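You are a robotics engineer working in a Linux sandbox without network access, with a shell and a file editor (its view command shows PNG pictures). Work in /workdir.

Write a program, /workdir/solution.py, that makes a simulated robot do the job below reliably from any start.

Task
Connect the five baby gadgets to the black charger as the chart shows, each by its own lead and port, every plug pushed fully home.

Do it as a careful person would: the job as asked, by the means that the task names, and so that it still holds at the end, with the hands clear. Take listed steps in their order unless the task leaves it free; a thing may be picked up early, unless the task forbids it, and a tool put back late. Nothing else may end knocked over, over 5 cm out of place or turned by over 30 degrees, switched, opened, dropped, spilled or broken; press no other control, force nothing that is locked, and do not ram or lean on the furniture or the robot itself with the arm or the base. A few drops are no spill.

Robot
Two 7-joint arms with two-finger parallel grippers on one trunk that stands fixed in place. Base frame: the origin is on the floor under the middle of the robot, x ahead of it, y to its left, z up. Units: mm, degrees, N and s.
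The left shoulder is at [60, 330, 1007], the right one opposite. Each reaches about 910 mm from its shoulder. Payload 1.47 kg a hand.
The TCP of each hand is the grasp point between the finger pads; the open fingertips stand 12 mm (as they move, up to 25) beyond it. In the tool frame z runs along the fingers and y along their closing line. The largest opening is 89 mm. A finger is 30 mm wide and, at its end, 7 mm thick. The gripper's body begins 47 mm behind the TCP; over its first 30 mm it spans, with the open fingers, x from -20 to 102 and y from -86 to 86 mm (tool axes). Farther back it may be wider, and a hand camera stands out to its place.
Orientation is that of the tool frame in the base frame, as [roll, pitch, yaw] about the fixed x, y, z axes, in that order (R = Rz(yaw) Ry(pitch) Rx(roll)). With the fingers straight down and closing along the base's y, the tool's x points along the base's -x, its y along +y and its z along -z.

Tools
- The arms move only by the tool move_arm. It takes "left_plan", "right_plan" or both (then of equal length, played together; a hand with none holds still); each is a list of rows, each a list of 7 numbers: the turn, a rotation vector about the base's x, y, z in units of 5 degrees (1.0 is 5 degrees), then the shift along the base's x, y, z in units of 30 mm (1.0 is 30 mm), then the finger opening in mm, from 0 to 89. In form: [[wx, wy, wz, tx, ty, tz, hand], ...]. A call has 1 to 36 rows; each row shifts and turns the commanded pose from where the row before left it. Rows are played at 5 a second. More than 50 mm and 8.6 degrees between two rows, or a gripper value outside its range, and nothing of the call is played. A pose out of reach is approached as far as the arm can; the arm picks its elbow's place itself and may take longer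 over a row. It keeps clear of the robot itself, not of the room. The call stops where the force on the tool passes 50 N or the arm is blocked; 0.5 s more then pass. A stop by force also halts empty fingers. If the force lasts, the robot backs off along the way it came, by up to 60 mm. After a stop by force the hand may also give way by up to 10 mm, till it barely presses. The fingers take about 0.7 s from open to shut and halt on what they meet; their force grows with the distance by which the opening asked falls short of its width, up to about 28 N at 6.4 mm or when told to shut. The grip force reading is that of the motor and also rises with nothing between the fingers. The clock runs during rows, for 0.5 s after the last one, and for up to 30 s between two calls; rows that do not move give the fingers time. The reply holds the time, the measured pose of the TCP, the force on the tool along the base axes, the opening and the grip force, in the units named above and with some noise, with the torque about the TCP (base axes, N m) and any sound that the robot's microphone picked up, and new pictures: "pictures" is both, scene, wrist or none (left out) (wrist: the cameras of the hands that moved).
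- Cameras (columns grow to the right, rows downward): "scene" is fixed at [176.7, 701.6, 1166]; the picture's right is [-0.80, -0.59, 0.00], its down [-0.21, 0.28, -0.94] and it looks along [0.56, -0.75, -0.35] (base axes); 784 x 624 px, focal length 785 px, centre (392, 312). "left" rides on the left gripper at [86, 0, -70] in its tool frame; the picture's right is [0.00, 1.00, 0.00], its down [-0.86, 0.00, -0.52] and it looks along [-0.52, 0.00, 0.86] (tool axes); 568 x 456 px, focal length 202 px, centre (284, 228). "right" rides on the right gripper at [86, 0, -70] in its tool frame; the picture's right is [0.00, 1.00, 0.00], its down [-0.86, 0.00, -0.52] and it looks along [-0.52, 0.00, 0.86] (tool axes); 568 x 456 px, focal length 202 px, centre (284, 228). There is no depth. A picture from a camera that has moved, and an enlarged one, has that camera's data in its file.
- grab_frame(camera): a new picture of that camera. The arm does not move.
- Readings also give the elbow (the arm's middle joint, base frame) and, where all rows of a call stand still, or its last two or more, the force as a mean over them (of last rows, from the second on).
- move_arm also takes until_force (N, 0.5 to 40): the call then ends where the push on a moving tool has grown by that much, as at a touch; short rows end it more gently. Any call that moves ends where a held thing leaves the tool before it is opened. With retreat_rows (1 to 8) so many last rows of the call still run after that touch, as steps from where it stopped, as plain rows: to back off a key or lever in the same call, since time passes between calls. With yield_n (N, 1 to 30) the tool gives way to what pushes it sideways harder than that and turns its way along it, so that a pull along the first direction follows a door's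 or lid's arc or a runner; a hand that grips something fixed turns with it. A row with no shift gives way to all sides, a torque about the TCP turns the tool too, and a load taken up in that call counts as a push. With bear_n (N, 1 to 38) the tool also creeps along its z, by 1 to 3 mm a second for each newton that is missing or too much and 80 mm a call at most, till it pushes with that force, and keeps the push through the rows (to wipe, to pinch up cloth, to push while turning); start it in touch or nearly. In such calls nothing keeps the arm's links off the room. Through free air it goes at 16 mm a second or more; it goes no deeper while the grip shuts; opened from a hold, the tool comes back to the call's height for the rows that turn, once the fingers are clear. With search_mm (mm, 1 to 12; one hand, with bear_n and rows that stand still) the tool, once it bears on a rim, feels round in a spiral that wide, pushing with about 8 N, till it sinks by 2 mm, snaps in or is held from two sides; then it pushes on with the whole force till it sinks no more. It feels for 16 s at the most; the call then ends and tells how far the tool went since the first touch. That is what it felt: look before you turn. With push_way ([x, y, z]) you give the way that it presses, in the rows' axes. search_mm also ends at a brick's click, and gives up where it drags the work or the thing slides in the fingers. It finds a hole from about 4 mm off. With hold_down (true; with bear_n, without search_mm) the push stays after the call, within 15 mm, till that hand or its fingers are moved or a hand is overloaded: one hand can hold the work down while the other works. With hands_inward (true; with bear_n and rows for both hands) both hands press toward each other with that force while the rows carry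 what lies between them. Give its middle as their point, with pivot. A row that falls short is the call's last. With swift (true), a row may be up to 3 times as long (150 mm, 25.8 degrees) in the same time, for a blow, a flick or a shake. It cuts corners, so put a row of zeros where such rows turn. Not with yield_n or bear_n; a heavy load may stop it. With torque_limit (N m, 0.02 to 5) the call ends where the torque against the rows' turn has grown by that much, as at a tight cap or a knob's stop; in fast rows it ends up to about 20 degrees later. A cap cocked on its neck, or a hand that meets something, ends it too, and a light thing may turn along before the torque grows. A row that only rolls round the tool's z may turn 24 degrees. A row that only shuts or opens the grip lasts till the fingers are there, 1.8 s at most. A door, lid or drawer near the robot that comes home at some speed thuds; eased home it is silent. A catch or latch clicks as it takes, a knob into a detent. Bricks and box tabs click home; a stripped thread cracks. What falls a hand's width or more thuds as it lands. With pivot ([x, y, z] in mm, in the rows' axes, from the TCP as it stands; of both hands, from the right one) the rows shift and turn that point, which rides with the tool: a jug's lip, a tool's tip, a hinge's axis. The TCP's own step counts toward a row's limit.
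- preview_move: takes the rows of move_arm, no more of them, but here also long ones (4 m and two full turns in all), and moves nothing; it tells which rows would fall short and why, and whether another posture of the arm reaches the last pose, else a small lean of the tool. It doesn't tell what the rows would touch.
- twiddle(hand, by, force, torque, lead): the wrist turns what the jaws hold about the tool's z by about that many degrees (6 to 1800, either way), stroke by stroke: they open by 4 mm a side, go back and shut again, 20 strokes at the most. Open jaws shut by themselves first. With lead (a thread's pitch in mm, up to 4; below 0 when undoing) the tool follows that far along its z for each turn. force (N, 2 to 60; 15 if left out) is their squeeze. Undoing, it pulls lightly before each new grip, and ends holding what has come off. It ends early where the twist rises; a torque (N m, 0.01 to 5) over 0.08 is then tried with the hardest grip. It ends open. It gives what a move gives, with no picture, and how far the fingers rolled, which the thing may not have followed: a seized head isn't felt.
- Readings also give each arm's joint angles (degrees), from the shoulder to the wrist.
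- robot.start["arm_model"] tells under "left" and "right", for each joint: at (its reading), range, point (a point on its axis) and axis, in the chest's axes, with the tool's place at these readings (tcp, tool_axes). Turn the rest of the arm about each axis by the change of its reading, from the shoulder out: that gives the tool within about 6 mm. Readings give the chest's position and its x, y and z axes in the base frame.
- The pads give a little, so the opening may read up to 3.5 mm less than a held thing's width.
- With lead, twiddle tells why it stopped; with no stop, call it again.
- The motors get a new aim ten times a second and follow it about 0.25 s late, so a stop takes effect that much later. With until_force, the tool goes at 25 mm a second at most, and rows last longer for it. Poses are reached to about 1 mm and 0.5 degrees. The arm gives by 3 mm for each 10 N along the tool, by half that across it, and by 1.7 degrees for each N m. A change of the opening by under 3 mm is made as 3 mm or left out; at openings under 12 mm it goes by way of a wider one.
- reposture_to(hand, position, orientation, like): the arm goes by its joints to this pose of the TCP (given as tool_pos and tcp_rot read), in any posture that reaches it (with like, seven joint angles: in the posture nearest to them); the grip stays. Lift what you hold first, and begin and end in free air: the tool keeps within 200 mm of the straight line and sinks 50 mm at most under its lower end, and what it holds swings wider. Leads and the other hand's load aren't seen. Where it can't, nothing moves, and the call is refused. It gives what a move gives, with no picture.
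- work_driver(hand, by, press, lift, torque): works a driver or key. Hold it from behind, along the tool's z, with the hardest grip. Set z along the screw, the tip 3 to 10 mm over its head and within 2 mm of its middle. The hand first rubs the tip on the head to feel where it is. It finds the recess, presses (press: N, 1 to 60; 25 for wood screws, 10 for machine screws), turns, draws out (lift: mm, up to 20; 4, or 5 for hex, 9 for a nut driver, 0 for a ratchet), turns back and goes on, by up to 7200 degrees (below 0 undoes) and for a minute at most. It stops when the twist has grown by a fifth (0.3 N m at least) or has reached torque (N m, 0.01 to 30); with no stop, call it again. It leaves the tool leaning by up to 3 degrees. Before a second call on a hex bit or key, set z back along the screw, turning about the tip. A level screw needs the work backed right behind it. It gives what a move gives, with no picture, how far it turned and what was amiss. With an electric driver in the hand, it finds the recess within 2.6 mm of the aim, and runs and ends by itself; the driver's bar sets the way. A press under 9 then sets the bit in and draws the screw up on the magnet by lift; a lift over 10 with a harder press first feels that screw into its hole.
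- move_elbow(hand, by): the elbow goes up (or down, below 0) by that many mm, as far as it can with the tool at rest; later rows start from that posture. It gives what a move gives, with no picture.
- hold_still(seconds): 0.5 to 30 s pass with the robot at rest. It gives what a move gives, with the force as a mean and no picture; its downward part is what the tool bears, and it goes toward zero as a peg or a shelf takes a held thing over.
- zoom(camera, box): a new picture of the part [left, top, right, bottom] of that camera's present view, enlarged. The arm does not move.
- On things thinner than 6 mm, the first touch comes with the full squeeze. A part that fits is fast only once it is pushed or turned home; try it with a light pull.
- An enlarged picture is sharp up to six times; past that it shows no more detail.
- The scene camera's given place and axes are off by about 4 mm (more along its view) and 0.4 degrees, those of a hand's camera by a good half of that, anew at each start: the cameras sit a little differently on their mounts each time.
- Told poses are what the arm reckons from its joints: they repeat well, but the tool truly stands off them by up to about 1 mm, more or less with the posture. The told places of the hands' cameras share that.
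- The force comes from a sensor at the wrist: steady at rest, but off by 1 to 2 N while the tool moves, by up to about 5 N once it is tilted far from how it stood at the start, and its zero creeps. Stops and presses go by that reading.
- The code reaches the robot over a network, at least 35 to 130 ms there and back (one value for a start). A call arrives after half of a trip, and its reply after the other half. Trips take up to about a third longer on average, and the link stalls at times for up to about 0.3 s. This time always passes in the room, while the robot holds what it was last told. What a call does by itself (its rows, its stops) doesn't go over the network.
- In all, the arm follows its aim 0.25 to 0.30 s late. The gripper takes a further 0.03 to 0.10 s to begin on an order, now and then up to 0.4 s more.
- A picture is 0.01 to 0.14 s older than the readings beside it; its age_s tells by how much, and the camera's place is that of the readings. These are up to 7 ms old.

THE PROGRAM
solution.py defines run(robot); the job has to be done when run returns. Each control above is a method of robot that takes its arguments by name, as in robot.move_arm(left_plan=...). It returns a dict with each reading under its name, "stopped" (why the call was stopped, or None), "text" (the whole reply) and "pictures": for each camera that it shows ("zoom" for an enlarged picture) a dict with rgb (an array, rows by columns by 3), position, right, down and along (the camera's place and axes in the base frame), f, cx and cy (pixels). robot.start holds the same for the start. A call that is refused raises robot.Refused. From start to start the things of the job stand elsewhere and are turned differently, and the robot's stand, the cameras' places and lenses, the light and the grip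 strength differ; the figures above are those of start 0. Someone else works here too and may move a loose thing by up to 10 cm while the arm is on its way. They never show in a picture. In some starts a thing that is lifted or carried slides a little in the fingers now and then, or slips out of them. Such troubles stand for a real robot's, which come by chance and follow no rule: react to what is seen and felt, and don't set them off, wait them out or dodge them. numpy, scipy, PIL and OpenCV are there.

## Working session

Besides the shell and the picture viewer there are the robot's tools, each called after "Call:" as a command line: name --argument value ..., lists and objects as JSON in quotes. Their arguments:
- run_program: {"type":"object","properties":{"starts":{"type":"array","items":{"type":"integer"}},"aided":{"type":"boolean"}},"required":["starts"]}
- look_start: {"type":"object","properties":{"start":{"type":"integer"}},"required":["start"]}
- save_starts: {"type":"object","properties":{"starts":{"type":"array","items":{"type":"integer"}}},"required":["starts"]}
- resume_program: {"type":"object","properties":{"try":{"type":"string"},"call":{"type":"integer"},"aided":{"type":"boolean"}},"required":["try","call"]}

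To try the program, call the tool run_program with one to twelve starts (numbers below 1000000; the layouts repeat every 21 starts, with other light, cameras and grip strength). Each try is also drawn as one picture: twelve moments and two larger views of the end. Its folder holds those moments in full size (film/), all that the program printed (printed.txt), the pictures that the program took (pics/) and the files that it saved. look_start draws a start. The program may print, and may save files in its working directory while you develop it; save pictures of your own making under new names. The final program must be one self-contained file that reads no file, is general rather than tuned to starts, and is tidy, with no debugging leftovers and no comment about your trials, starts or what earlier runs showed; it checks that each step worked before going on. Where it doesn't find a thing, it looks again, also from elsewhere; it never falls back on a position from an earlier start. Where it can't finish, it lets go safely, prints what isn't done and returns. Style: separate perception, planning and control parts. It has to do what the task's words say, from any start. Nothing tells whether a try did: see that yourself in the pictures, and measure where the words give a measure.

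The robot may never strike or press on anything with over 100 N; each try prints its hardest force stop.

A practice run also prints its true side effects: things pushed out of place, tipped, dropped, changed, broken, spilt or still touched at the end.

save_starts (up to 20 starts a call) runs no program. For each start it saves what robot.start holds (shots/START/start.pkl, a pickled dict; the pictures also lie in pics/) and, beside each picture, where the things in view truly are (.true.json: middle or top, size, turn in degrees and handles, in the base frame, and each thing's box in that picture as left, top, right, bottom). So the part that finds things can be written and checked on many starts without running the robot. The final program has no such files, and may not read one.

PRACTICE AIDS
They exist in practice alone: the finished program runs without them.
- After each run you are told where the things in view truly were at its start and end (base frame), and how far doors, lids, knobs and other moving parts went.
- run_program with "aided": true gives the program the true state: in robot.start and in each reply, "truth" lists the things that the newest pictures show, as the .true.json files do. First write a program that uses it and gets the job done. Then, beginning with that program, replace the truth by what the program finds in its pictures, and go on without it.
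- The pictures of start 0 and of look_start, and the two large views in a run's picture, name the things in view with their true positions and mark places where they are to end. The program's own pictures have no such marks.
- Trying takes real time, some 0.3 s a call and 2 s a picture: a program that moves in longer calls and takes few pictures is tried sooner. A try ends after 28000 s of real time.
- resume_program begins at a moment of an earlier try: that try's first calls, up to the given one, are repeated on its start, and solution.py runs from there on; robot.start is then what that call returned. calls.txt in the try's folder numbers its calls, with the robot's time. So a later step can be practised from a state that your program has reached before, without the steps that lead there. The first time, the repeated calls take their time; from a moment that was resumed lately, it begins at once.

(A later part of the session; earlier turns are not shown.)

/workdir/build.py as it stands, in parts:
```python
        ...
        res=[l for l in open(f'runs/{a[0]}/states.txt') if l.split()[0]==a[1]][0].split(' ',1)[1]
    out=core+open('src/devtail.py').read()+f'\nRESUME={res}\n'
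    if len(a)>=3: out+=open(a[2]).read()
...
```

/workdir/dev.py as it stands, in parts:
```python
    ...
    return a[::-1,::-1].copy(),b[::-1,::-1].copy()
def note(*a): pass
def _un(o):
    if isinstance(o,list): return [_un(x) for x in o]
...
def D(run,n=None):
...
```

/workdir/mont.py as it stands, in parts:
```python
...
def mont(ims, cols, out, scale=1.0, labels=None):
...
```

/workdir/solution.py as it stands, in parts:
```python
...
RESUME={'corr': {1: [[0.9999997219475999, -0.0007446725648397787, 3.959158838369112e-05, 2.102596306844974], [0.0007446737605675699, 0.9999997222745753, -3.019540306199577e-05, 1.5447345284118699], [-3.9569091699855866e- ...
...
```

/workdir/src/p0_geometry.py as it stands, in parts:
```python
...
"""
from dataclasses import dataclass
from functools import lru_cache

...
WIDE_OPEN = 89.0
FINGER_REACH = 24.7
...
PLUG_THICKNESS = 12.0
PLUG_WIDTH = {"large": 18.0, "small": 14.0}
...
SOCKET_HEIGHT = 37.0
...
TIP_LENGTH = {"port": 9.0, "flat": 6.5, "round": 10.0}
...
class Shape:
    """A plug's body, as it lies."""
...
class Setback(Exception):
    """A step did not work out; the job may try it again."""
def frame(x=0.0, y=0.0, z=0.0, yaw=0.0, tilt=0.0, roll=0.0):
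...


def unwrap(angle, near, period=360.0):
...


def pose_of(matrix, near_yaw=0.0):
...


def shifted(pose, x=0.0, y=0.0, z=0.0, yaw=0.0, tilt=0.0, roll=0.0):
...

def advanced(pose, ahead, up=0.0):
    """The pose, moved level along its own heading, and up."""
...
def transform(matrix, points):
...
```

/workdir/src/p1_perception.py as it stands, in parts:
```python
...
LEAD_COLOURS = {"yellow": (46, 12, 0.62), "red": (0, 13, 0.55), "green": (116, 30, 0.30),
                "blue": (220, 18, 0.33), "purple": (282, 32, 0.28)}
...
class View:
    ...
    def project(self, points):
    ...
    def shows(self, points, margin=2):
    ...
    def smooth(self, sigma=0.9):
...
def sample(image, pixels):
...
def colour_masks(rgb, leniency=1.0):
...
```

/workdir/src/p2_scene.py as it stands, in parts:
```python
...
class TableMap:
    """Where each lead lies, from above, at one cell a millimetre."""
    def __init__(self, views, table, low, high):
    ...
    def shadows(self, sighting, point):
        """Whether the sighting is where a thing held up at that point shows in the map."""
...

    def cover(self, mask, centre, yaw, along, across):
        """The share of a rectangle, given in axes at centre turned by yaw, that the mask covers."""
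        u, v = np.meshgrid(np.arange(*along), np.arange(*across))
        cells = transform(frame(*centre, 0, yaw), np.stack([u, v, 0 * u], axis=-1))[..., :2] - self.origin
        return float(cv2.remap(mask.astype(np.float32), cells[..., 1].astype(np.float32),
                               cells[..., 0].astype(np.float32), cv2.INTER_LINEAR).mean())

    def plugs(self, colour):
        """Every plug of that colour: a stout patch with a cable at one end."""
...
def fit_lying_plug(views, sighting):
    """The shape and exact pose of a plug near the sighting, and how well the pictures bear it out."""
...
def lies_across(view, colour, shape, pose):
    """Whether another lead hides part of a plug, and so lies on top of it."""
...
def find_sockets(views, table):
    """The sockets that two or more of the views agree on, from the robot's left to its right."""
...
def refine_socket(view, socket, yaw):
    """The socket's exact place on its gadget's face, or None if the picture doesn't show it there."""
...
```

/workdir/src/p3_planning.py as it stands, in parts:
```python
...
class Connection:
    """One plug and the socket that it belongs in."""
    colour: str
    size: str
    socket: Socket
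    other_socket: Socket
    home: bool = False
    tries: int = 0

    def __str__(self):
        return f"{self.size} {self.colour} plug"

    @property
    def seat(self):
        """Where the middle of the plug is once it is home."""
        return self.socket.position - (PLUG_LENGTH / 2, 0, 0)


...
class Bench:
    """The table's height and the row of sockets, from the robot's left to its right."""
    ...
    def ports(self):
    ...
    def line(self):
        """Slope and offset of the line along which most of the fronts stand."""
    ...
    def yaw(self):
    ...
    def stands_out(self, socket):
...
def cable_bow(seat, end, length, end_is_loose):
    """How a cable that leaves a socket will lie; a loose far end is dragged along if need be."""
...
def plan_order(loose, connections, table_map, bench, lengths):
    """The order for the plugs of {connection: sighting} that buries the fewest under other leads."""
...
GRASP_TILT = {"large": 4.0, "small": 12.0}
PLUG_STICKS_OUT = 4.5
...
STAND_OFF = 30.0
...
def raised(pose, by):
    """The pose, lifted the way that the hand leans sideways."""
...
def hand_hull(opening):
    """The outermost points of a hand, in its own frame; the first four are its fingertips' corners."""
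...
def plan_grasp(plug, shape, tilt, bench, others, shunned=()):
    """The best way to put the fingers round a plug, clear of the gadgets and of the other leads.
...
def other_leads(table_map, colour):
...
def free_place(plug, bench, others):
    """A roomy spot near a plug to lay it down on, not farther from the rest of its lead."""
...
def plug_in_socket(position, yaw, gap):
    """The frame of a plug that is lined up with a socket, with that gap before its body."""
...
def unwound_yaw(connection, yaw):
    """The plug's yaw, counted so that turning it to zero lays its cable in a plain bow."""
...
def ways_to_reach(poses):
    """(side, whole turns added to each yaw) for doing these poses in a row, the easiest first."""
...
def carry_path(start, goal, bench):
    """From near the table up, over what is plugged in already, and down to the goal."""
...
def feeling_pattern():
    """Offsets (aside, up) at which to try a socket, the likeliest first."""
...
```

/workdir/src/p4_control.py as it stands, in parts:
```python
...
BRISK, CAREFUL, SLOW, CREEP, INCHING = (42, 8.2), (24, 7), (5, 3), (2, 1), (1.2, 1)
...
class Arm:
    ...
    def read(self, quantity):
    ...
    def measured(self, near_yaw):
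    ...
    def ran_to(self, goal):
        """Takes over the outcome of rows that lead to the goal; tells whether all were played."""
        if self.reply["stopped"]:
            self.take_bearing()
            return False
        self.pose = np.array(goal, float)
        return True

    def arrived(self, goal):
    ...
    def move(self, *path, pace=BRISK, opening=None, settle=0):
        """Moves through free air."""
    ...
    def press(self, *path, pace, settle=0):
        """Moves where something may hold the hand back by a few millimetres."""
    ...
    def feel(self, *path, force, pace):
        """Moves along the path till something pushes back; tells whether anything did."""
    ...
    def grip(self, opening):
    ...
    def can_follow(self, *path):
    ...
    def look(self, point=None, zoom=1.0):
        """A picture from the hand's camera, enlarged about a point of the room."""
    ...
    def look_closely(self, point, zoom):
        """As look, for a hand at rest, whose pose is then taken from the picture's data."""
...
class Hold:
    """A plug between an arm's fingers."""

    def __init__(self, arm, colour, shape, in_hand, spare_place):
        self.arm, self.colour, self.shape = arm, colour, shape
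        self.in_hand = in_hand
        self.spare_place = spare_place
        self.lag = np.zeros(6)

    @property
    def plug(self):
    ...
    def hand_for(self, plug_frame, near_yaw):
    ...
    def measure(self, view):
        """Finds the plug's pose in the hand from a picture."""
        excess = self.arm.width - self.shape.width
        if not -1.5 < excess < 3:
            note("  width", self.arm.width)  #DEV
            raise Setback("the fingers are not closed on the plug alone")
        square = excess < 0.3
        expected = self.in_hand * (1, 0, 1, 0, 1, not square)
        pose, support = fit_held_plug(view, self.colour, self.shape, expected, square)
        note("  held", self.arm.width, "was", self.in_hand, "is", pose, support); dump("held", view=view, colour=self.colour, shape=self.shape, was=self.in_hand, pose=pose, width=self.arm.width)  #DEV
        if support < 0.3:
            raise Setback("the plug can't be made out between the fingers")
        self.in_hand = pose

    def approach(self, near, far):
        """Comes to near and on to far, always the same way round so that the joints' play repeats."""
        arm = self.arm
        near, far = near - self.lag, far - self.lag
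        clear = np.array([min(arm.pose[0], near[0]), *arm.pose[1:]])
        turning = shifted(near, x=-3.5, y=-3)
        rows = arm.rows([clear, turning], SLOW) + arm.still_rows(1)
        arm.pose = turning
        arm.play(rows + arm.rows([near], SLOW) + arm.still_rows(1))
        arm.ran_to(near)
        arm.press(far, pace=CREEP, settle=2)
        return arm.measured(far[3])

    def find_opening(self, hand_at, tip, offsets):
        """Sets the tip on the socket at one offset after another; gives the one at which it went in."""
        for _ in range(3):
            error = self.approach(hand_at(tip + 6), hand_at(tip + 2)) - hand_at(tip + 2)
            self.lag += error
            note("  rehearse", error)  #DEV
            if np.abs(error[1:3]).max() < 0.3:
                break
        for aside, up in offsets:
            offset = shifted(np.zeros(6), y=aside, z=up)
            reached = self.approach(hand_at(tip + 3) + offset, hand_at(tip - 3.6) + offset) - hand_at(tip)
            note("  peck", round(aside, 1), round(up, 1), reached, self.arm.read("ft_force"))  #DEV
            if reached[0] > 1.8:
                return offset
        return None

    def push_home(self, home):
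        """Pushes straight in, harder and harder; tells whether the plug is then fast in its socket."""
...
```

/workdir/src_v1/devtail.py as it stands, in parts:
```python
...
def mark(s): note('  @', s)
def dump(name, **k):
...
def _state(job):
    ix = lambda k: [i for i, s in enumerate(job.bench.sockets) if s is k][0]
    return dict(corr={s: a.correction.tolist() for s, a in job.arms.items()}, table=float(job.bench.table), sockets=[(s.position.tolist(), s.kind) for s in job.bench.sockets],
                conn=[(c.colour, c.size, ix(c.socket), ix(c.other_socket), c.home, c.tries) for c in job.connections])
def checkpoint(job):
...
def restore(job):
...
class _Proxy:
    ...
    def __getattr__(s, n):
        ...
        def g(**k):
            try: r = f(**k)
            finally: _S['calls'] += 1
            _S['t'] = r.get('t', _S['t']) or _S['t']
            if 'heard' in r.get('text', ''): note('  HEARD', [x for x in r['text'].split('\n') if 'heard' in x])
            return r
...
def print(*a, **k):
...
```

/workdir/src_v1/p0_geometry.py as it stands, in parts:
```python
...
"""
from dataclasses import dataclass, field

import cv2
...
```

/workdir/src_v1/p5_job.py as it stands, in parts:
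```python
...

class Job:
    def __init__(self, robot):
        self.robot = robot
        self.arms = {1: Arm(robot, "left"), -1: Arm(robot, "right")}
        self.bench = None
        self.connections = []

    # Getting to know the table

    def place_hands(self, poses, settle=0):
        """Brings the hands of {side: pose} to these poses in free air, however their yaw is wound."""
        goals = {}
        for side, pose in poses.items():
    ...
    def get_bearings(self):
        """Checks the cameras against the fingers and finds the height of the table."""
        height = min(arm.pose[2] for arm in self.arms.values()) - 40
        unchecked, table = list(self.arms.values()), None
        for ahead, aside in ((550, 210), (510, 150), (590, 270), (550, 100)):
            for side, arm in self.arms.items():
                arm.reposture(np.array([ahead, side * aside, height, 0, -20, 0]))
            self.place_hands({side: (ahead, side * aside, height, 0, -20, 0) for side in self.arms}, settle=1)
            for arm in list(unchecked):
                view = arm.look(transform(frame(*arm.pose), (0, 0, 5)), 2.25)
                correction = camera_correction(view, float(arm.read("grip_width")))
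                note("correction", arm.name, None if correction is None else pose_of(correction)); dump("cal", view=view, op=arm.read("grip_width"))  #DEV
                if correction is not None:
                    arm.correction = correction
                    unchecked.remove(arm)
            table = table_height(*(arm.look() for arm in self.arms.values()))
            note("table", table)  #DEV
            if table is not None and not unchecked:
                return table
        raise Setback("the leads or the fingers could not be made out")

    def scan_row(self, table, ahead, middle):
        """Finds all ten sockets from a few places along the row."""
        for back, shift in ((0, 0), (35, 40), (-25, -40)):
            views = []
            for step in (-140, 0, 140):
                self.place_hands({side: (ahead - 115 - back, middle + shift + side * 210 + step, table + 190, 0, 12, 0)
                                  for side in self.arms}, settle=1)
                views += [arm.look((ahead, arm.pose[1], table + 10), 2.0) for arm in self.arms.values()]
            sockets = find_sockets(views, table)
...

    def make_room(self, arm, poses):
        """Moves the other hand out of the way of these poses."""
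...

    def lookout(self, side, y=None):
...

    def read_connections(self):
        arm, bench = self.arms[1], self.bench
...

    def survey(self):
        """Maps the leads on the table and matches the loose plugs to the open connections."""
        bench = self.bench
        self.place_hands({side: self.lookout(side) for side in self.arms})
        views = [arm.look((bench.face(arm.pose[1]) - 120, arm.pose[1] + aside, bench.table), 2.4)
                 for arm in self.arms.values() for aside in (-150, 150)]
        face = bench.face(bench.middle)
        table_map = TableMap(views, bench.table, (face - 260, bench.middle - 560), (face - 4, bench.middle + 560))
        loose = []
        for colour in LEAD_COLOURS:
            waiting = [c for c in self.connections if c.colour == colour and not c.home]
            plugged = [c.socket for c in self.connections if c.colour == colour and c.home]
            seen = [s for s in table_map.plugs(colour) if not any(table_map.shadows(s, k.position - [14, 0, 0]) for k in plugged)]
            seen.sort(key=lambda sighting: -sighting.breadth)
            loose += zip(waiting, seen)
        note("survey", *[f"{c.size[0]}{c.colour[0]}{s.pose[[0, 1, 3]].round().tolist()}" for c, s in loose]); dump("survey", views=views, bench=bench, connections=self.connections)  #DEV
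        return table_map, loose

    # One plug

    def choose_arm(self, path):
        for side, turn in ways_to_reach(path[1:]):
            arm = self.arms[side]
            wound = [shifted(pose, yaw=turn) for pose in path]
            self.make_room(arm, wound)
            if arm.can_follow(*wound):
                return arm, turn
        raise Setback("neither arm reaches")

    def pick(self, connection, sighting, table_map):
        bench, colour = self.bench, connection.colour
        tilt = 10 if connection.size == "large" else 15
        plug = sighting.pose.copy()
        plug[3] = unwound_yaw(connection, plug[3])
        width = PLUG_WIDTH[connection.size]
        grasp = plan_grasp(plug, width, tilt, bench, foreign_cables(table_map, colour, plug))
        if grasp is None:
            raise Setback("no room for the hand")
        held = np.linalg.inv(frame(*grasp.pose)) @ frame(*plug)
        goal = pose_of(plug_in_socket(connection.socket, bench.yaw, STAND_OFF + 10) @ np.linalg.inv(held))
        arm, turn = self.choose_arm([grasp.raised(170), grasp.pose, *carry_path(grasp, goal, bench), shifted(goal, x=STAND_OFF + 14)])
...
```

```bash
cd /workdir && python - <<'EOF'
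s=open('/workdir/src/p4_control.py').read()
a=s.index('        near, far = near - self.lag'); b=s.index('        return arm.measured(far[3])')
s=s[:a]+'''        near, far = near - self.lag, far - self.lag
        clear = shifted(arm.pose, x=min(near[0] - arm.pose[0], 0))
        turning = shifted(near, x=-3.5, y=-3)
        arm.press(clear, turning, turning, near, *np.linspace(near, far, 5), pace=SLOW, settle=2)
'''+s[b:]
s=s.replace('''    def __init__(self, arm, colour, shape, in_hand, spare_place):
        self.arm, self.colour, self.shape = arm, colour, shape
        self.in_hand = in_hand
        self.spare_place = spare_place
''','''    def __init__(self, arm, colour, shape, in_hand):
        self.arm, self.colour, self.shape, self.in_hand = arm, colour, shape, in_hand
''')
s=s.replace('''        for _ in range(3):
            error = self.approach''','''        self.lag = np.zeros(6)
        for _ in range(3):
            error = self.approach''')
open('/workdir/src/p4_control.py','w').write(s)

s=open('src/p2_scene.py').read()
s=s.replace('''    def cover(self''','''    def shows(self, colour, point):
        """Whether any of the pictures has that colour at a point of the room."""
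        return any(colour_masks(sample(view.smooth(1.5), view.project(point)[None, None]), 0.8)[colour].any()
                   for view in self.views if view.shows(point))

    def cover(self''')
open('src/p2_scene.py','w').write(s)

s=open('src/p5_job.py').read()
a=s.index('    def scan_row'); b=s.index('    def make_room')
s=s[:a]+'''    def scan_row(self, table, ahead, middle, ports=5, gadgets=5):
        """Finds so many empty sockets from a few places along the row."""
        for back, shift in ((0, 0), (35, 40), (-25, -40), (70, -20)):
            views = []
            for step in (-140, 0, 140):
                self.place_hands({side: (ahead - 115 - back, middle + shift + side * 210 + step, table + 190, 0, 12, 0)
                                  for side in self.arms}, settle=1)
                views += [arm.look((ahead, arm.pose[1], table + 10), 2.0) for arm in self.arms.values()]
            found = Bench(table, find_sockets(views, table))
            note("sockets", *[(k.kind[0], k.position.round(1).tolist()) for k in found.sockets]); dump("row", views=views, table=table)  #DEV
            if len(found.ports) == ports and len(found.gadgets) == gadgets:
                return found
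            if found.sockets:
                ahead = np.median([socket.position[0] for socket in found.sockets])
        raise Setback("not all sockets were found")

    def update_row(self):
        """Measures the empty sockets anew."""
        bench = self.bench
        taken = [connection.socket for connection in self.connections if connection.home]
        empty = Bench(bench.table, [socket for socket in bench.sockets if socket not in taken])
        found = self.scan_row(bench.table, bench.line[1], bench.middle, len(empty.ports), len(empty.gadgets))
        shifts = [new.position - old.position for old, new in zip(empty.ports, found.ports)]
        for socket in bench.ports:
            if shifts and socket in taken:
                socket.position = socket.position + np.mean(shifts, axis=0)
        for old, new in zip(empty.ports + empty.gadgets, found.ports + found.gadgets):
            old.position, old.kind, old.label = new.position, new.kind, new.label

'''+s[b:]
a=s.index('    def seat(self'); b=s.index('    def read_connections')
s=s[:a]+'''    def seat(self, position):
        """Slides a gadget, or the charger, back till it stands square against the rail."""
        x, y, _ = position
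        arm = self.arms[1 if y > 0 else -1]
        before = np.array([x - 42, y, self.bench.table + 49, unwrap(0, arm.pose[3]), 25, 0])
        above = shifted(before, x=-25, z=45)
        self.make_room(arm, [before])
        arm.move(shifted(above, z=max(arm.pose[2] - above[2] - 60, 0)), above, before, opening=40)
        seated = arm.feel(shifted(before, x=150), force=20, pace=(4, 1))
        note("  seat", position, seated, arm.pose, arm.read("ft_force"))  #DEV
        arm.move(shifted(arm.pose, x=-12), above)

    def square_row(self, sockets):
        """Seats the things that these sockets belong to, and again any that still stand out."""
        bench = self.bench
        for _ in range(3):
            taken = [connection.socket for connection in self.connections if connection.home]
            things = [socket for socket in bench.gadgets if socket in sockets and socket not in taken]
            if any(port in sockets for port in bench.ports):
                things += [port for port in sorted(bench.ports, key=lambda port: port is not bench.ports[2])
                           if port not in taken][:1]
            if not things:
                return
            for side, arm in self.arms.items():
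                for socket in sorted(things, key=lambda socket: abs(socket.position[1])):
                    if (socket.position[1] > 0) == (side > 0):
                        self.seat(socket.position)
                self.withdraw(arm)
            self.update_row()
            sockets = [socket for socket in bench.sockets if bench.stands_out(socket)]

    def withdraw(self, arm):
        """Takes a hand up and away from the things on the table, and opens it."""
        if arm.pose[2] < self.bench.table + 150:
            clear = raised(arm.pose, max(self.bench.table + 60 - arm.pose[2], 0))
            back = min(self.bench.face(clear[1]) - 70, clear[0])
            arm.move(clear, np.array([back, clear[1], self.bench.table + 170, clear[3], 5, 0]))
        arm.opening = WIDE_OPEN

'''+s[b:]
a=s.index('    def survey(self')
s=s[:a]+'''    def survey(self):
        """Maps the leads on the table; gives the map and {open connection: its plug's sighting}."""
        bench = self.bench
        aside, back = ((0, 0), (60, 25), (-60, -15))[self.idle_surveys % 3]
        self.place_hands({side: shifted(self.lookout(side), x=-back, y=aside) for side in self.arms})
        views = [arm.look((bench.face(arm.pose[1]) - 120, arm.pose[1] + aside, bench.table), 2.4)
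                 for arm in self.arms.values() for aside in (-150, 150)]
        face = bench.face(bench.middle)
        table_map = TableMap(views, bench.table, (face - 260, bench.middle - 560), (face - 4, bench.middle + 560))
        loose = {}
        for colour in LEAD_COLOURS:
            loose.update(self.match_plugs(colour, table_map))
        note("survey", *[f"{c.size[0]}{c.colour[0]}{s.pose[[0, 1, 3]].round().astype(int).tolist()}{s.breadth:.0f}" for c, s in loose.items()]); dump("survey", views=views, bench=bench, connections=self.connections)  #DEV
        return table_map, loose

    def match_plugs(self, colour, table_map):
        """Matches a lead's loose plugs to its open connections; reopens one whose plug has come out."""
        ends = [connection for connection in self.connections if connection.colour == colour]
        seen = [sighting for sighting in table_map.plugs(colour)
                if not any(end.home and table_map.shadows(sighting, end.seat) for end in ends)]
        for end in ends:
            if end.home and not table_map.shows(colour, end.seat): note("  not seen at home", end)  #DEV
            if end.home and len(seen) > sum(not e.home for e in ends) and not table_map.shows(colour, end.seat):
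                end.home = False
        waiting = [end for end in ends if not end.home]

        def mismatch(end, sighting):
            sizes = [size for known, place, size in self.sized_plugs
                     if known == colour and np.linalg.norm(place - sighting.pose[:2]) < 15]
            return ((PLUG_WIDTH[sizes[-1]] if sizes else sighting.breadth - 1) - PLUG_WIDTH[end.size]) ** 2

        costs = np.array([[mismatch(end, sighting) for sighting in seen] for end in waiting], float)
        pairs = zip(*linear_sum_assignment(costs.reshape(len(waiting), len(seen))))
        matched = {waiting[row]: seen[column] for row, column in pairs}
        if len(matched) == 2:
            first, second = (sighting.pose[:2] for sighting in matched.values())
            self.lengths[colour] = max(self.lengths[colour], np.linalg.norm(first - second))
        return matched

    # Taking a plug up

    def choose_arm(self, path):
        """The arm for a path, and the whole turns to add to the path's yaw."""
        for side, turn in ways_to_reach(path[1:]):
            arm = self.arms[side]
            wound = [shifted(pose, yaw=turn) for pose in path]
            self.make_room(arm, wound)
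            if arm.can_follow(*wound):
                return arm, turn
        raise Setback("neither arm reaches")

    def drag_clear(self, plug):
        """Sets the fingertips on a plug that lies too near a gadget, and slides it away from there."""
        table = self.bench.table
        pose = np.array([*plug[:2], 0, 90, 0, -35])
        tips = transform(frame(*pose), hand_hull(0)[:4])
        edge = tips[np.argsort(tips[:, 2])[:2]].mean(axis=0)
        pose[:3] += (*plug[:2], table + PLUG_THICKNESS) - edge
        if plug[1] < 0:
            pose[[3, 5]] *= -1
        path = [raised(pose, 190), raised(pose, 20), pose, shifted(pose, x=-45)]
        arm, turn = self.choose_arm(path)
        high, over, pose, _ = (shifted(step, yaw=turn) for step in path)
        arm.move(high, over, opening=0.0, settle=1)
        touched = arm.feel(shifted(pose, z=10), shifted(pose, z=-6), force=4, pace=CREEP)
        note("  drag", touched, arm.pose - pose, arm.read("ft_force"))  #DEV
        if touched:
            arm.press(shifted(arm.pose, z=-2), shifted(arm.pose, x=-45, z=-2), pace=SLOW)
            note("  dragged", arm.read("ft_force")); dump("drag", view=arm.look(plug[:3], 3))  #DEV

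    def inspect(self, arm, connection, plug, grasp):
        """Looks at a plug from above and from close by; gives its shape and pose, and the leads round it."""
        bench, colour = self.bench, connection.colour
        arm.move(shifted(raised(grasp.pose, 110), z=60), raised(grasp.pose, 110), opening=50, settle=1)
        views = [arm.look(plug[:3], 2.8)]
        near = TableMap(views, bench.table, plug[:2] - 110, np.minimum(plug[:2] + 110, (bench.face(plug[1]) - 3, np.inf)))
        seen = [s for s in near.plugs(colour) if np.linalg.norm(s.pose[:2] - plug[:2]) < 25]
        if not seen:
            dump("lost", views=views, plug=plug, colour=colour, bench=bench)  #DEV
            raise Setback("it is no longer where it was")
        sighting = seen[0]
        sighting.pose[3] = unwrap(sighting.pose[3], plug[3], 180)
        shape, plug, _ = fit_lying_plug(views, sighting)
        over = plan_grasp(plug, shape, GRASP_TILT[shape.size], bench, np.zeros((0, 2)))
        if over is not None:
            arm.move(raised(over.pose, 30), opening=over.opening + 8, settle=2)
            views.append(arm.look_closely(plug[:3], 5.0))
        shape, plug, support = fit_lying_plug(views, sighting)
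        dump("lying", views=views, sighting=sighting, bench=bench, shape=shape, plug=plug)  #DEV
        if support < 0.35:
            raise Setback("it can't be made out")
        self.sized_plugs.append((colour, plug[:2], shape.size))
        return shape, plug, other_leads(near, colour)

    def put_fingers_round(self, arm, grasp):
        """Lowers the fingers to the table, and sweeps them back along the plug if the grasp says so."""
        landing = grasp.landing
        arm.move(raised(landing, 30), opening=grasp.landing_opening, pace=CAREFUL)
        arm.move(raised(landing, 16), pace=CAREFUL)
        touched = arm.feel(raised(landing, -4), force=3, pace=CREEP)
        height = arm.measured(landing[3])[2] - landing[2]
        note("  touch", touched, height, arm.read("ft_force"), grasp)  #DEV
        if height > (2.2 if grasp.sweep else 5.5):
            raise Setback("the fingers came down on something")
        level = shifted(landing, z=arm.pose[2] - landing[2] + 0.5 if touched else 0)
        arm.press(level, pace=CREEP)
        if grasp.sweep:
            arm.grip(grasp.opening)
            blocked = arm.feel(advanced(level, -grasp.sweep), force=7, pace=SLOW)
            note("  sweep", blocked, arm.pose - grasp.pose, arm.read("ft_force"))  #DEV
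            if blocked:
                raise Setback("the fingers were held up beside it")

    def close_on(self, arm, colour, shape, plug, opening):
        """Grips the plug between the fingers, once more if it doesn't sit where it should."""
        for last in (False, False, True):
            arm.grip(0.0)
            view = arm.look_closely(transform(frame(*arm.pose), (0, 0, -FINGER_REACH)), 5.0)
            hold = Hold(arm, colour, shape, pose_of(np.linalg.inv(view.hand) @ frame(*plug)))
            hold.measure(view)
            plug = hold.plug
            if lies_across(view, colour, shape, plug):
                raise Setback("another lead lies on it")
            if last or 2.5 < hold.sticks_out < 8:
                return hold
            note("  regrip", hold.sticks_out)  #DEV
            arm.grip(opening)
            arm.press(advanced(arm.pose, hold.sticks_out - PLUG_STICKS_OUT), pace=CREEP, settle=1)

    def tip_over(self, arm, grasp, way):
        """With the fingers round a plug that lies on its side, wipes it over onto its broad face."""
        across = way * frame(yaw=arm.pose[3])[:2, 1]
        touching = shifted(arm.pose, *(across * (grasp.opening - PLUG_THICKNESS) / 2))
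        arm.press(touching, shifted(touching, *(across * 18), 13), pace=CREEP)

    # Carrying it and plugging it in

    def carry(self, arm, goal):
        """Carries a plug to the goal, ready to stop if its lead catches on anything."""
        path = carry_path(arm.pose, goal, self.bench)
        arm.press(advanced(arm.pose, -10, 5), raised(advanced(arm.pose, -10), 22), pace=SLOW)
        for waypoint in path:
            for last in (False, True):
                if not arm.feel(waypoint, force=4, pace=CAREFUL):
                    break
                note("  carry stopped", arm.pose, arm.read("ft_force"), arm.width, arm.reply["stopped"])  #DEV
                if not arm.holds_plug:
                    raise Setback("it slipped out of the fingers")
                if last:
                    raise Setback("its lead caught on something")

    def lay_down(self, arm, pose):
        """Lays the plug on the table, with the hand in about this pose, and lets go."""
        if arm.pose[2] > pose[2] + 12:
            back = min(self.bench.face(arm.pose[1]) - 60 - arm.pose[0], 0)
            arm.press(shifted(arm.pose, x=back), pace=SLOW)
            if arm.holds_plug:
                arm.feel(*carry_path(arm.pose, shifted(pose, z=14), self.bench), force=8, pace=CAREFUL)
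            if arm.holds_plug:
                arm.feel(shifted(arm.pose, z=pose[2] - arm.pose[2]), force=3, pace=(4, 1))
        arm.grip(arm.width + 12)

    def plug_in(self, hold, socket, turn):
        arm, bench = hold.arm, self.bench
        position, tip = socket.position, TIP_LENGTH[socket.kind]

        def hand_at(gap):
            return hold.hand_for(plug_in_socket(position, bench.yaw, gap), turn)

        self.carry(arm, hand_at(tip + STAND_OFF))
        pattern = feeling_pattern()
        for offsets in (pattern[:9], pattern[:21], pattern):
            arm.move(hand_at(tip + STAND_OFF), pace=SLOW, settle=2)
            view = arm.look_closely(0.6 * hold.plug[:3] + 0.4 * socket.position, 4.6)
            hold.measure(view)
            if not hold.is_sound:
                raise Setback("it has shifted in the fingers")
            position = refine_socket(view, socket, bench.yaw)
            if position is None:
                self.row_in_doubt = True
                raise Setback("its socket is not where it was")
            mark("before push")  #DEV
            offset = hold.find_opening(hand_at, tip, offsets)
            if offset is not None and hold.push_home(hand_at(0) + offset):
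                arm.grip(arm.width + 8)
                arm.move(pose_of(frame(*arm.pose) @ frame(z=25), turn), pace=CAREFUL)
                return
            dump("missed", view=arm.look(position, 6))  #DEV
            arm.press(shifted(arm.pose, x=-20), pace=SLOW)
        raise Setback("it did not go into its socket")

    def connect(self, connection, sighting, table_map):
        """One try at a plug: it ends at home, or lying better for the next try."""
        bench, colour = self.bench, connection.colour
        plug = shifted(sighting.pose, yaw=unwound_yaw(connection, sighting.pose[3]) - sighting.pose[3])
        tilt = GRASP_TILT[connection.size]
        grasp = plan_grasp(plug, Shape(connection.size), tilt, bench, np.zeros((0, 2)))
        if grasp is None:
            return self.drag_clear(plug)
        goal = pose_of(plug_in_socket(connection.socket.position, bench.yaw, STAND_OFF + 10)
                       @ np.linalg.inv(frame(*plug)) @ frame(*grasp.pose))
        arm, turn = self.choose_arm([raised(grasp.pose, 170), grasp.pose, *carry_path(grasp.pose, goal, bench),
                                     shifted(goal, x=STAND_OFF + 14)])
        note("pick", connection, arm.name, turn)  #DEV
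        plug[3] += turn
        grasp.pose[3] += turn
        shape, plug, others = self.inspect(arm, connection, plug, grasp)
        must_turn = shape.on_side and connection.socket.kind != "round"
        if shape.size != connection.size and not shape.on_side:
            raise Setback("the plug looked at was the lead's other one")
        grasp = plan_grasp(plug, shape, 0 if must_turn else tilt, bench, others, connection.failed_sweeps)
        if grasp is None:
            self.withdraw(arm)
            return self.drag_clear(plug)
        connection.failed_sweeps.append(grasp.sweep)
        self.put_fingers_round(arm, grasp)
        if must_turn or shape.size != connection.size:
            connection.failed_sweeps.clear()
            toward_robot = np.sign(np.sin(np.radians(plug[3]))) or 1
            return self.tip_over(arm, grasp, toward_robot * (-1) ** (connection.tries + 1))
        hold = self.close_on(arm, colour, shape, plug, grasp.opening)
        connection.failed_sweeps.clear()
        spare = shifted(arm.pose, *(free_place(plug, bench, others) - plug)[:2])
        try:
            if not hold.is_sound:
                arm.press(raised(arm.pose, 14), pace=SLOW)
                raise Setback("the grip on it is too weak")
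            self.plug_in(hold, connection.socket, turn)
            connection.home = True
        except Setback:
            self.lay_down(arm, spare)
            raise

    # The whole

    def prepare(self):
        table = self.get_bearings()
        self.bench = self.scan_row(table, 690, 0)
        self.bench.table = np.mean([socket.position[2] for socket in self.bench.sockets]) - SOCKET_HEIGHT
        self.square_row(self.bench.sockets)
        self.connections = self.read_connections()

    def step(self):
        """Surveys the table and deals with one plug; tells whether there is more to do."""
        checkpoint(self)  #DEV
        if self.row_in_doubt:
            self.row_in_doubt = False
            self.update_row()
            self.square_row([socket for socket in self.bench.sockets if self.bench.stands_out(socket)])
        table_map, loose = self.survey()
        loose = {connection: sighting for connection, sighting in loose.items() if connection.tries < MOST_TRIES}
        if not loose:
            self.idle_surveys += 1
            return self.idle_surveys < 4 and not all(connection.home for connection in self.connections)
        connection = plan_order(loose, self.connections, table_map, self.bench, self.lengths)[0]
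        connection.tries += 1
        try:
            self.connect(connection, loose[connection], table_map)
        except Setback as setback:
            print(f"{connection}: {setback}")
        for arm in self.arms.values():
            if arm.holds_plug:
                arm.grip(arm.width + 12)
            self.withdraw(arm)
        return True


def run(robot):
    job = Job(robot)
    if not restore(job):  #DEV
        job.prepare()
    while job.step():
        pass
    note("DONE", [str(c) for c in job.connections if not c.home])  #DEV


'''
s=s.replace('''        self.connections = []

''','''        self.connections = []
        self.lengths = dict.fromkeys(LEAD_COLOURS, 250.0)
        self.sized_plugs = []
        self.idle_surveys = 0
        self.row_in_doubt = False

''',1)
s=s.replace("class Job:","MOST_TRIES = 3\n\n\nclass Job:")
s=s.replace('float(arm.read("grip_width"))','arm.width')
open('src/p5_job.py','w').write(s)
s=open('src/p3_planning.py').read()
s=s.replace("    tries: int = 0\n","    tries: int = 0\n    failed_sweeps: list = field(default_factory=list)\n")
open('src/p3_planning.py','w').write(s)
s=open('src/p0_geometry.py').read()
s=s.replace("import dataclass\n","import dataclass, field\n")
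open('src/p0_geometry.py','w').write(s)
s=open('src/devtail.py').read()
s=s.replace("for c in job.connections])","for c in job.connections], lengths={k: float(v) for k, v in job.lengths.items()})")
s=s.replace("    return True\nclass","    job.lengths.update(RESUME.get('lengths', {}))\n    return True\nclass")
s=s.replace("            if 'heard' in r.get('text', ''):","            if 'heard' in r.get('text', '') and 'heard: snap\\n' not in r['text']+'\\n':")
open('src/devtail.py','w').write(s)
s=open('dev.py').read()
s=s.replace("def note(*a): pass","def note(*a): pass\ndef dump(*a,**k): pass")
open('dev.py','w').write(s)
EOF
cat > t.py <<'EOF'
exec(open('dev.py').read())
def note(*a): print(*a)
ims=[]
for run in ['010_start0','010_start4']:
    fs=sorted(glob.glob(f'runs/{run}/d*_survey.pkl'))
    job=object.__new__(Job); job.lengths=dict.fromkeys(LEAD_COLOURS,250.); job.sized_plugs=[]
    for f in fs[:6] if run[-1]=='0' else fs[:3]:
        d=D(f); b=d['bench']; face=b.face(b.middle)
        job.connections=d['connections']; job.bench=b
        m=TableMap(d['views'],b.table,(face-260,b.middle-560),(face-4,b.middle+560))
        loose={}
        for c in LEAD_COLOURS: loose.update(job.match_plugs(c,m))
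        print(*[f"{c.size[0]}{c.colour[0]}{s.breadth:.1f}" for c,s in loose.items()])
        t=time.time(); o=plan_order(loose,job.connections,m,b,job.lengths); t1=time.time()
        g=plan_grasp(loose[o[0]].pose,Shape(o[0].size),4,b,other_leads(m,o[0].colour)); print(g,t1-t,time.time()-t1)
        im=np.clip(m.rgb[...,::-1],0,255).astype(np.uint8).copy()
        if f==fs[0]: first=dict((str(c),s) for c,s in loose.items())
        for c in job.connections:
            if c.home:
                p=[k for k in job.connections if k.colour==c.colour and k is not c][0]
                P=cable_bow(c.seat[:2],p.seat[:2] if p.home else first[str(p)].pose[:2],job.lengths[c.colour],not p.home)
                for u in P-m.origin: cv2.circle(im,(int(u[1]),int(u[0])),1,(255,255,255),-1)
        ims.append(im[::-1,::-1][:,80:-80].copy())
mont(ims,2,'v/a.png',0.8)
EOF
python t.py; python build.py
```

```text
ly19.0 sy15.5 lr17.6 sr13.8 lg17.4 sg14.0 lb17.2 sb13.1 lp17.8 sp14.1
order ly:0.2 lr:0.1 lg:0.3 lp:0.0 lb:0.0 sy:0.0 sr:0.3 sp:0.0 sb:0.1 sg:0.1
Grasp(pose=array([675.94,  77.76, 769.99, -86.59,   4.  ,  12.  ]), opening=np.float64(31.247470144906558), sweep=0, landing_opening=np.float64(31.247470144906558), cost=np.float64(6.0)) 0.10506725311279297 0.025919675827026367
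sy14.6 lr17.6 sr13.9 lg17.7 sg14.0 lb17.2 sb13.1 lp17.7 sp14.1
order lr:0.1 lg:0.3 lp:0.0 lb:0.0 sy:0.0 sr:0.3 sb:0.0 sp:0.1 sg:0.1
Grasp(pose=array([676.62, -24.49, 768.44,  79.67,   4.  ,  -8.  ]), opening=np.float64(26.835038605760392), sweep=0, landing_opening=np.float64(26.835038605760392), cost=np.float64(4.8)) 0.05806708335876465 0.0255887508392334
sy14.6 sr13.4 lg17.6 sg14.0 lb17.2 sb13.3 lp17.9 sp14.1
order lg:0.3 lp:0.0 lb:0.1 sy:0.0 sb:0.0 sr:0.0 sp:0.1 sg:0.1
Grasp(pose=array([577.72, 198.39, 765.84,  96.65,   4.  ,   0.  ]), opening=np.float64(30.0), sweep=0, landing_opening=np.float64(30.0), cost=np.float64(0.0)) 0.03855180740356445 0.03135180473327637
sy13.9 sr13.3 lg17.7 sg13.9 lb17.2 sb13.2 lp17.8 sp14.1
order lg:0.9 lp:0.0 lb:0.1 sy:1.0 sr:0.0 sb:0.0 sp:0.1 sg:0.1
Grasp(pose=array([577.63, 198.03, 765.84,  98.07,   4.  ,   0.  ]), opening=np.float64(30.0), sweep=40, landing_opening=np.float64(30.0), cost=np.float64(2.3)) 0.03358936309814453 0.03051018714904785
sy13.2 lg17.6 sg13.9 lb17.3 sb13.2 lp17.8 sp14.1
order sp:0.0 lg:0.8 sb:0.0 lb:1.9 sy:1.0 sg:0.2 lp:0.3
Grasp(pose=array([ 566.61, -291.19,  765.84,  -91.47,    4.  ,    0.  ]), opening=np.float64(26.0), sweep=0, landing_opening=np.float64(26.0), cost=np.float64(0.0)) 0.024649620056152344 0.03075695037841797
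sy13.9 lg17.6 sg13.9 lb15.7 lp17.5 sp14.1
order sp:0.0 lg:1.3 lb:1.9 sy:1.0 sg:0.2 lp:0.3
Grasp(pose=array([ 566.61, -291.19,  765.84,  -91.47,    4.  ,    0.  ]), opening=np.float64(26.0), sweep=0, landing_opening=np.float64(26.0), cost=np.float64(0.0)) 0.015445709228515625 0.03020620346069336
ly19.8 sy15.8 lr18.0 sr14.8 lg18.0 sg13.8 lb17.4 sb14.2 lp18.1 sp13.8
order sr:0.0 ly:0.5 lg:0.0 lb:0.1 lr:0.4 sg:0.4 sp:0.0 sy:0.1 sb:3.4 lp:0.1
Grasp(pose=array([ 629.15, -330.46,  768.4 ,  -90.96,    4.  ,    8.  ]), opening=np.float64(26.835038605760392), sweep=0, landing_opening=np.float64(26.835038605760392), cost=np.float64(4.0)) 0.10300445556640625 0.02676105499267578
sy14.7 lr18.1 sr14.5 lg17.9 sg13.8 lb17.2 sb14.2 lp18.3 sp13.8
order lg:0.1 sr:0.0 lb:0.1 lr:0.4 sg:0.4 sp:0.0 sy:0.0 sb:3.4 lp:0.1
Grasp(pose=array([527.54, 163.94, 765.81,  96.63,   4.  ,   0.  ]), opening=np.float64(30.0), sweep=0, landing_opening=np.float64(30.0), cost=np.float64(0.0)) 0.058747053146362305 0.03186464309692383
sy14.7 sr14.8 lg17.8 sg14.0 lb17.5 sb14.2 lp18.2 sp13.9
order lg:0.1 lb:0.5 sr:0.0 sg:0.4 sp:0.0 sy:0.0 sb:3.3 lp:0.1
Grasp(pose=array([527.36, 165.24, 765.81,  93.88,   4.  ,   0.  ]), opening=np.float64(30.0), sweep=0, landing_opening=np.float64(30.0), cost=np.float64(0.0)) 0.03451275825500488 0.03225898742675781
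1599 lines
```

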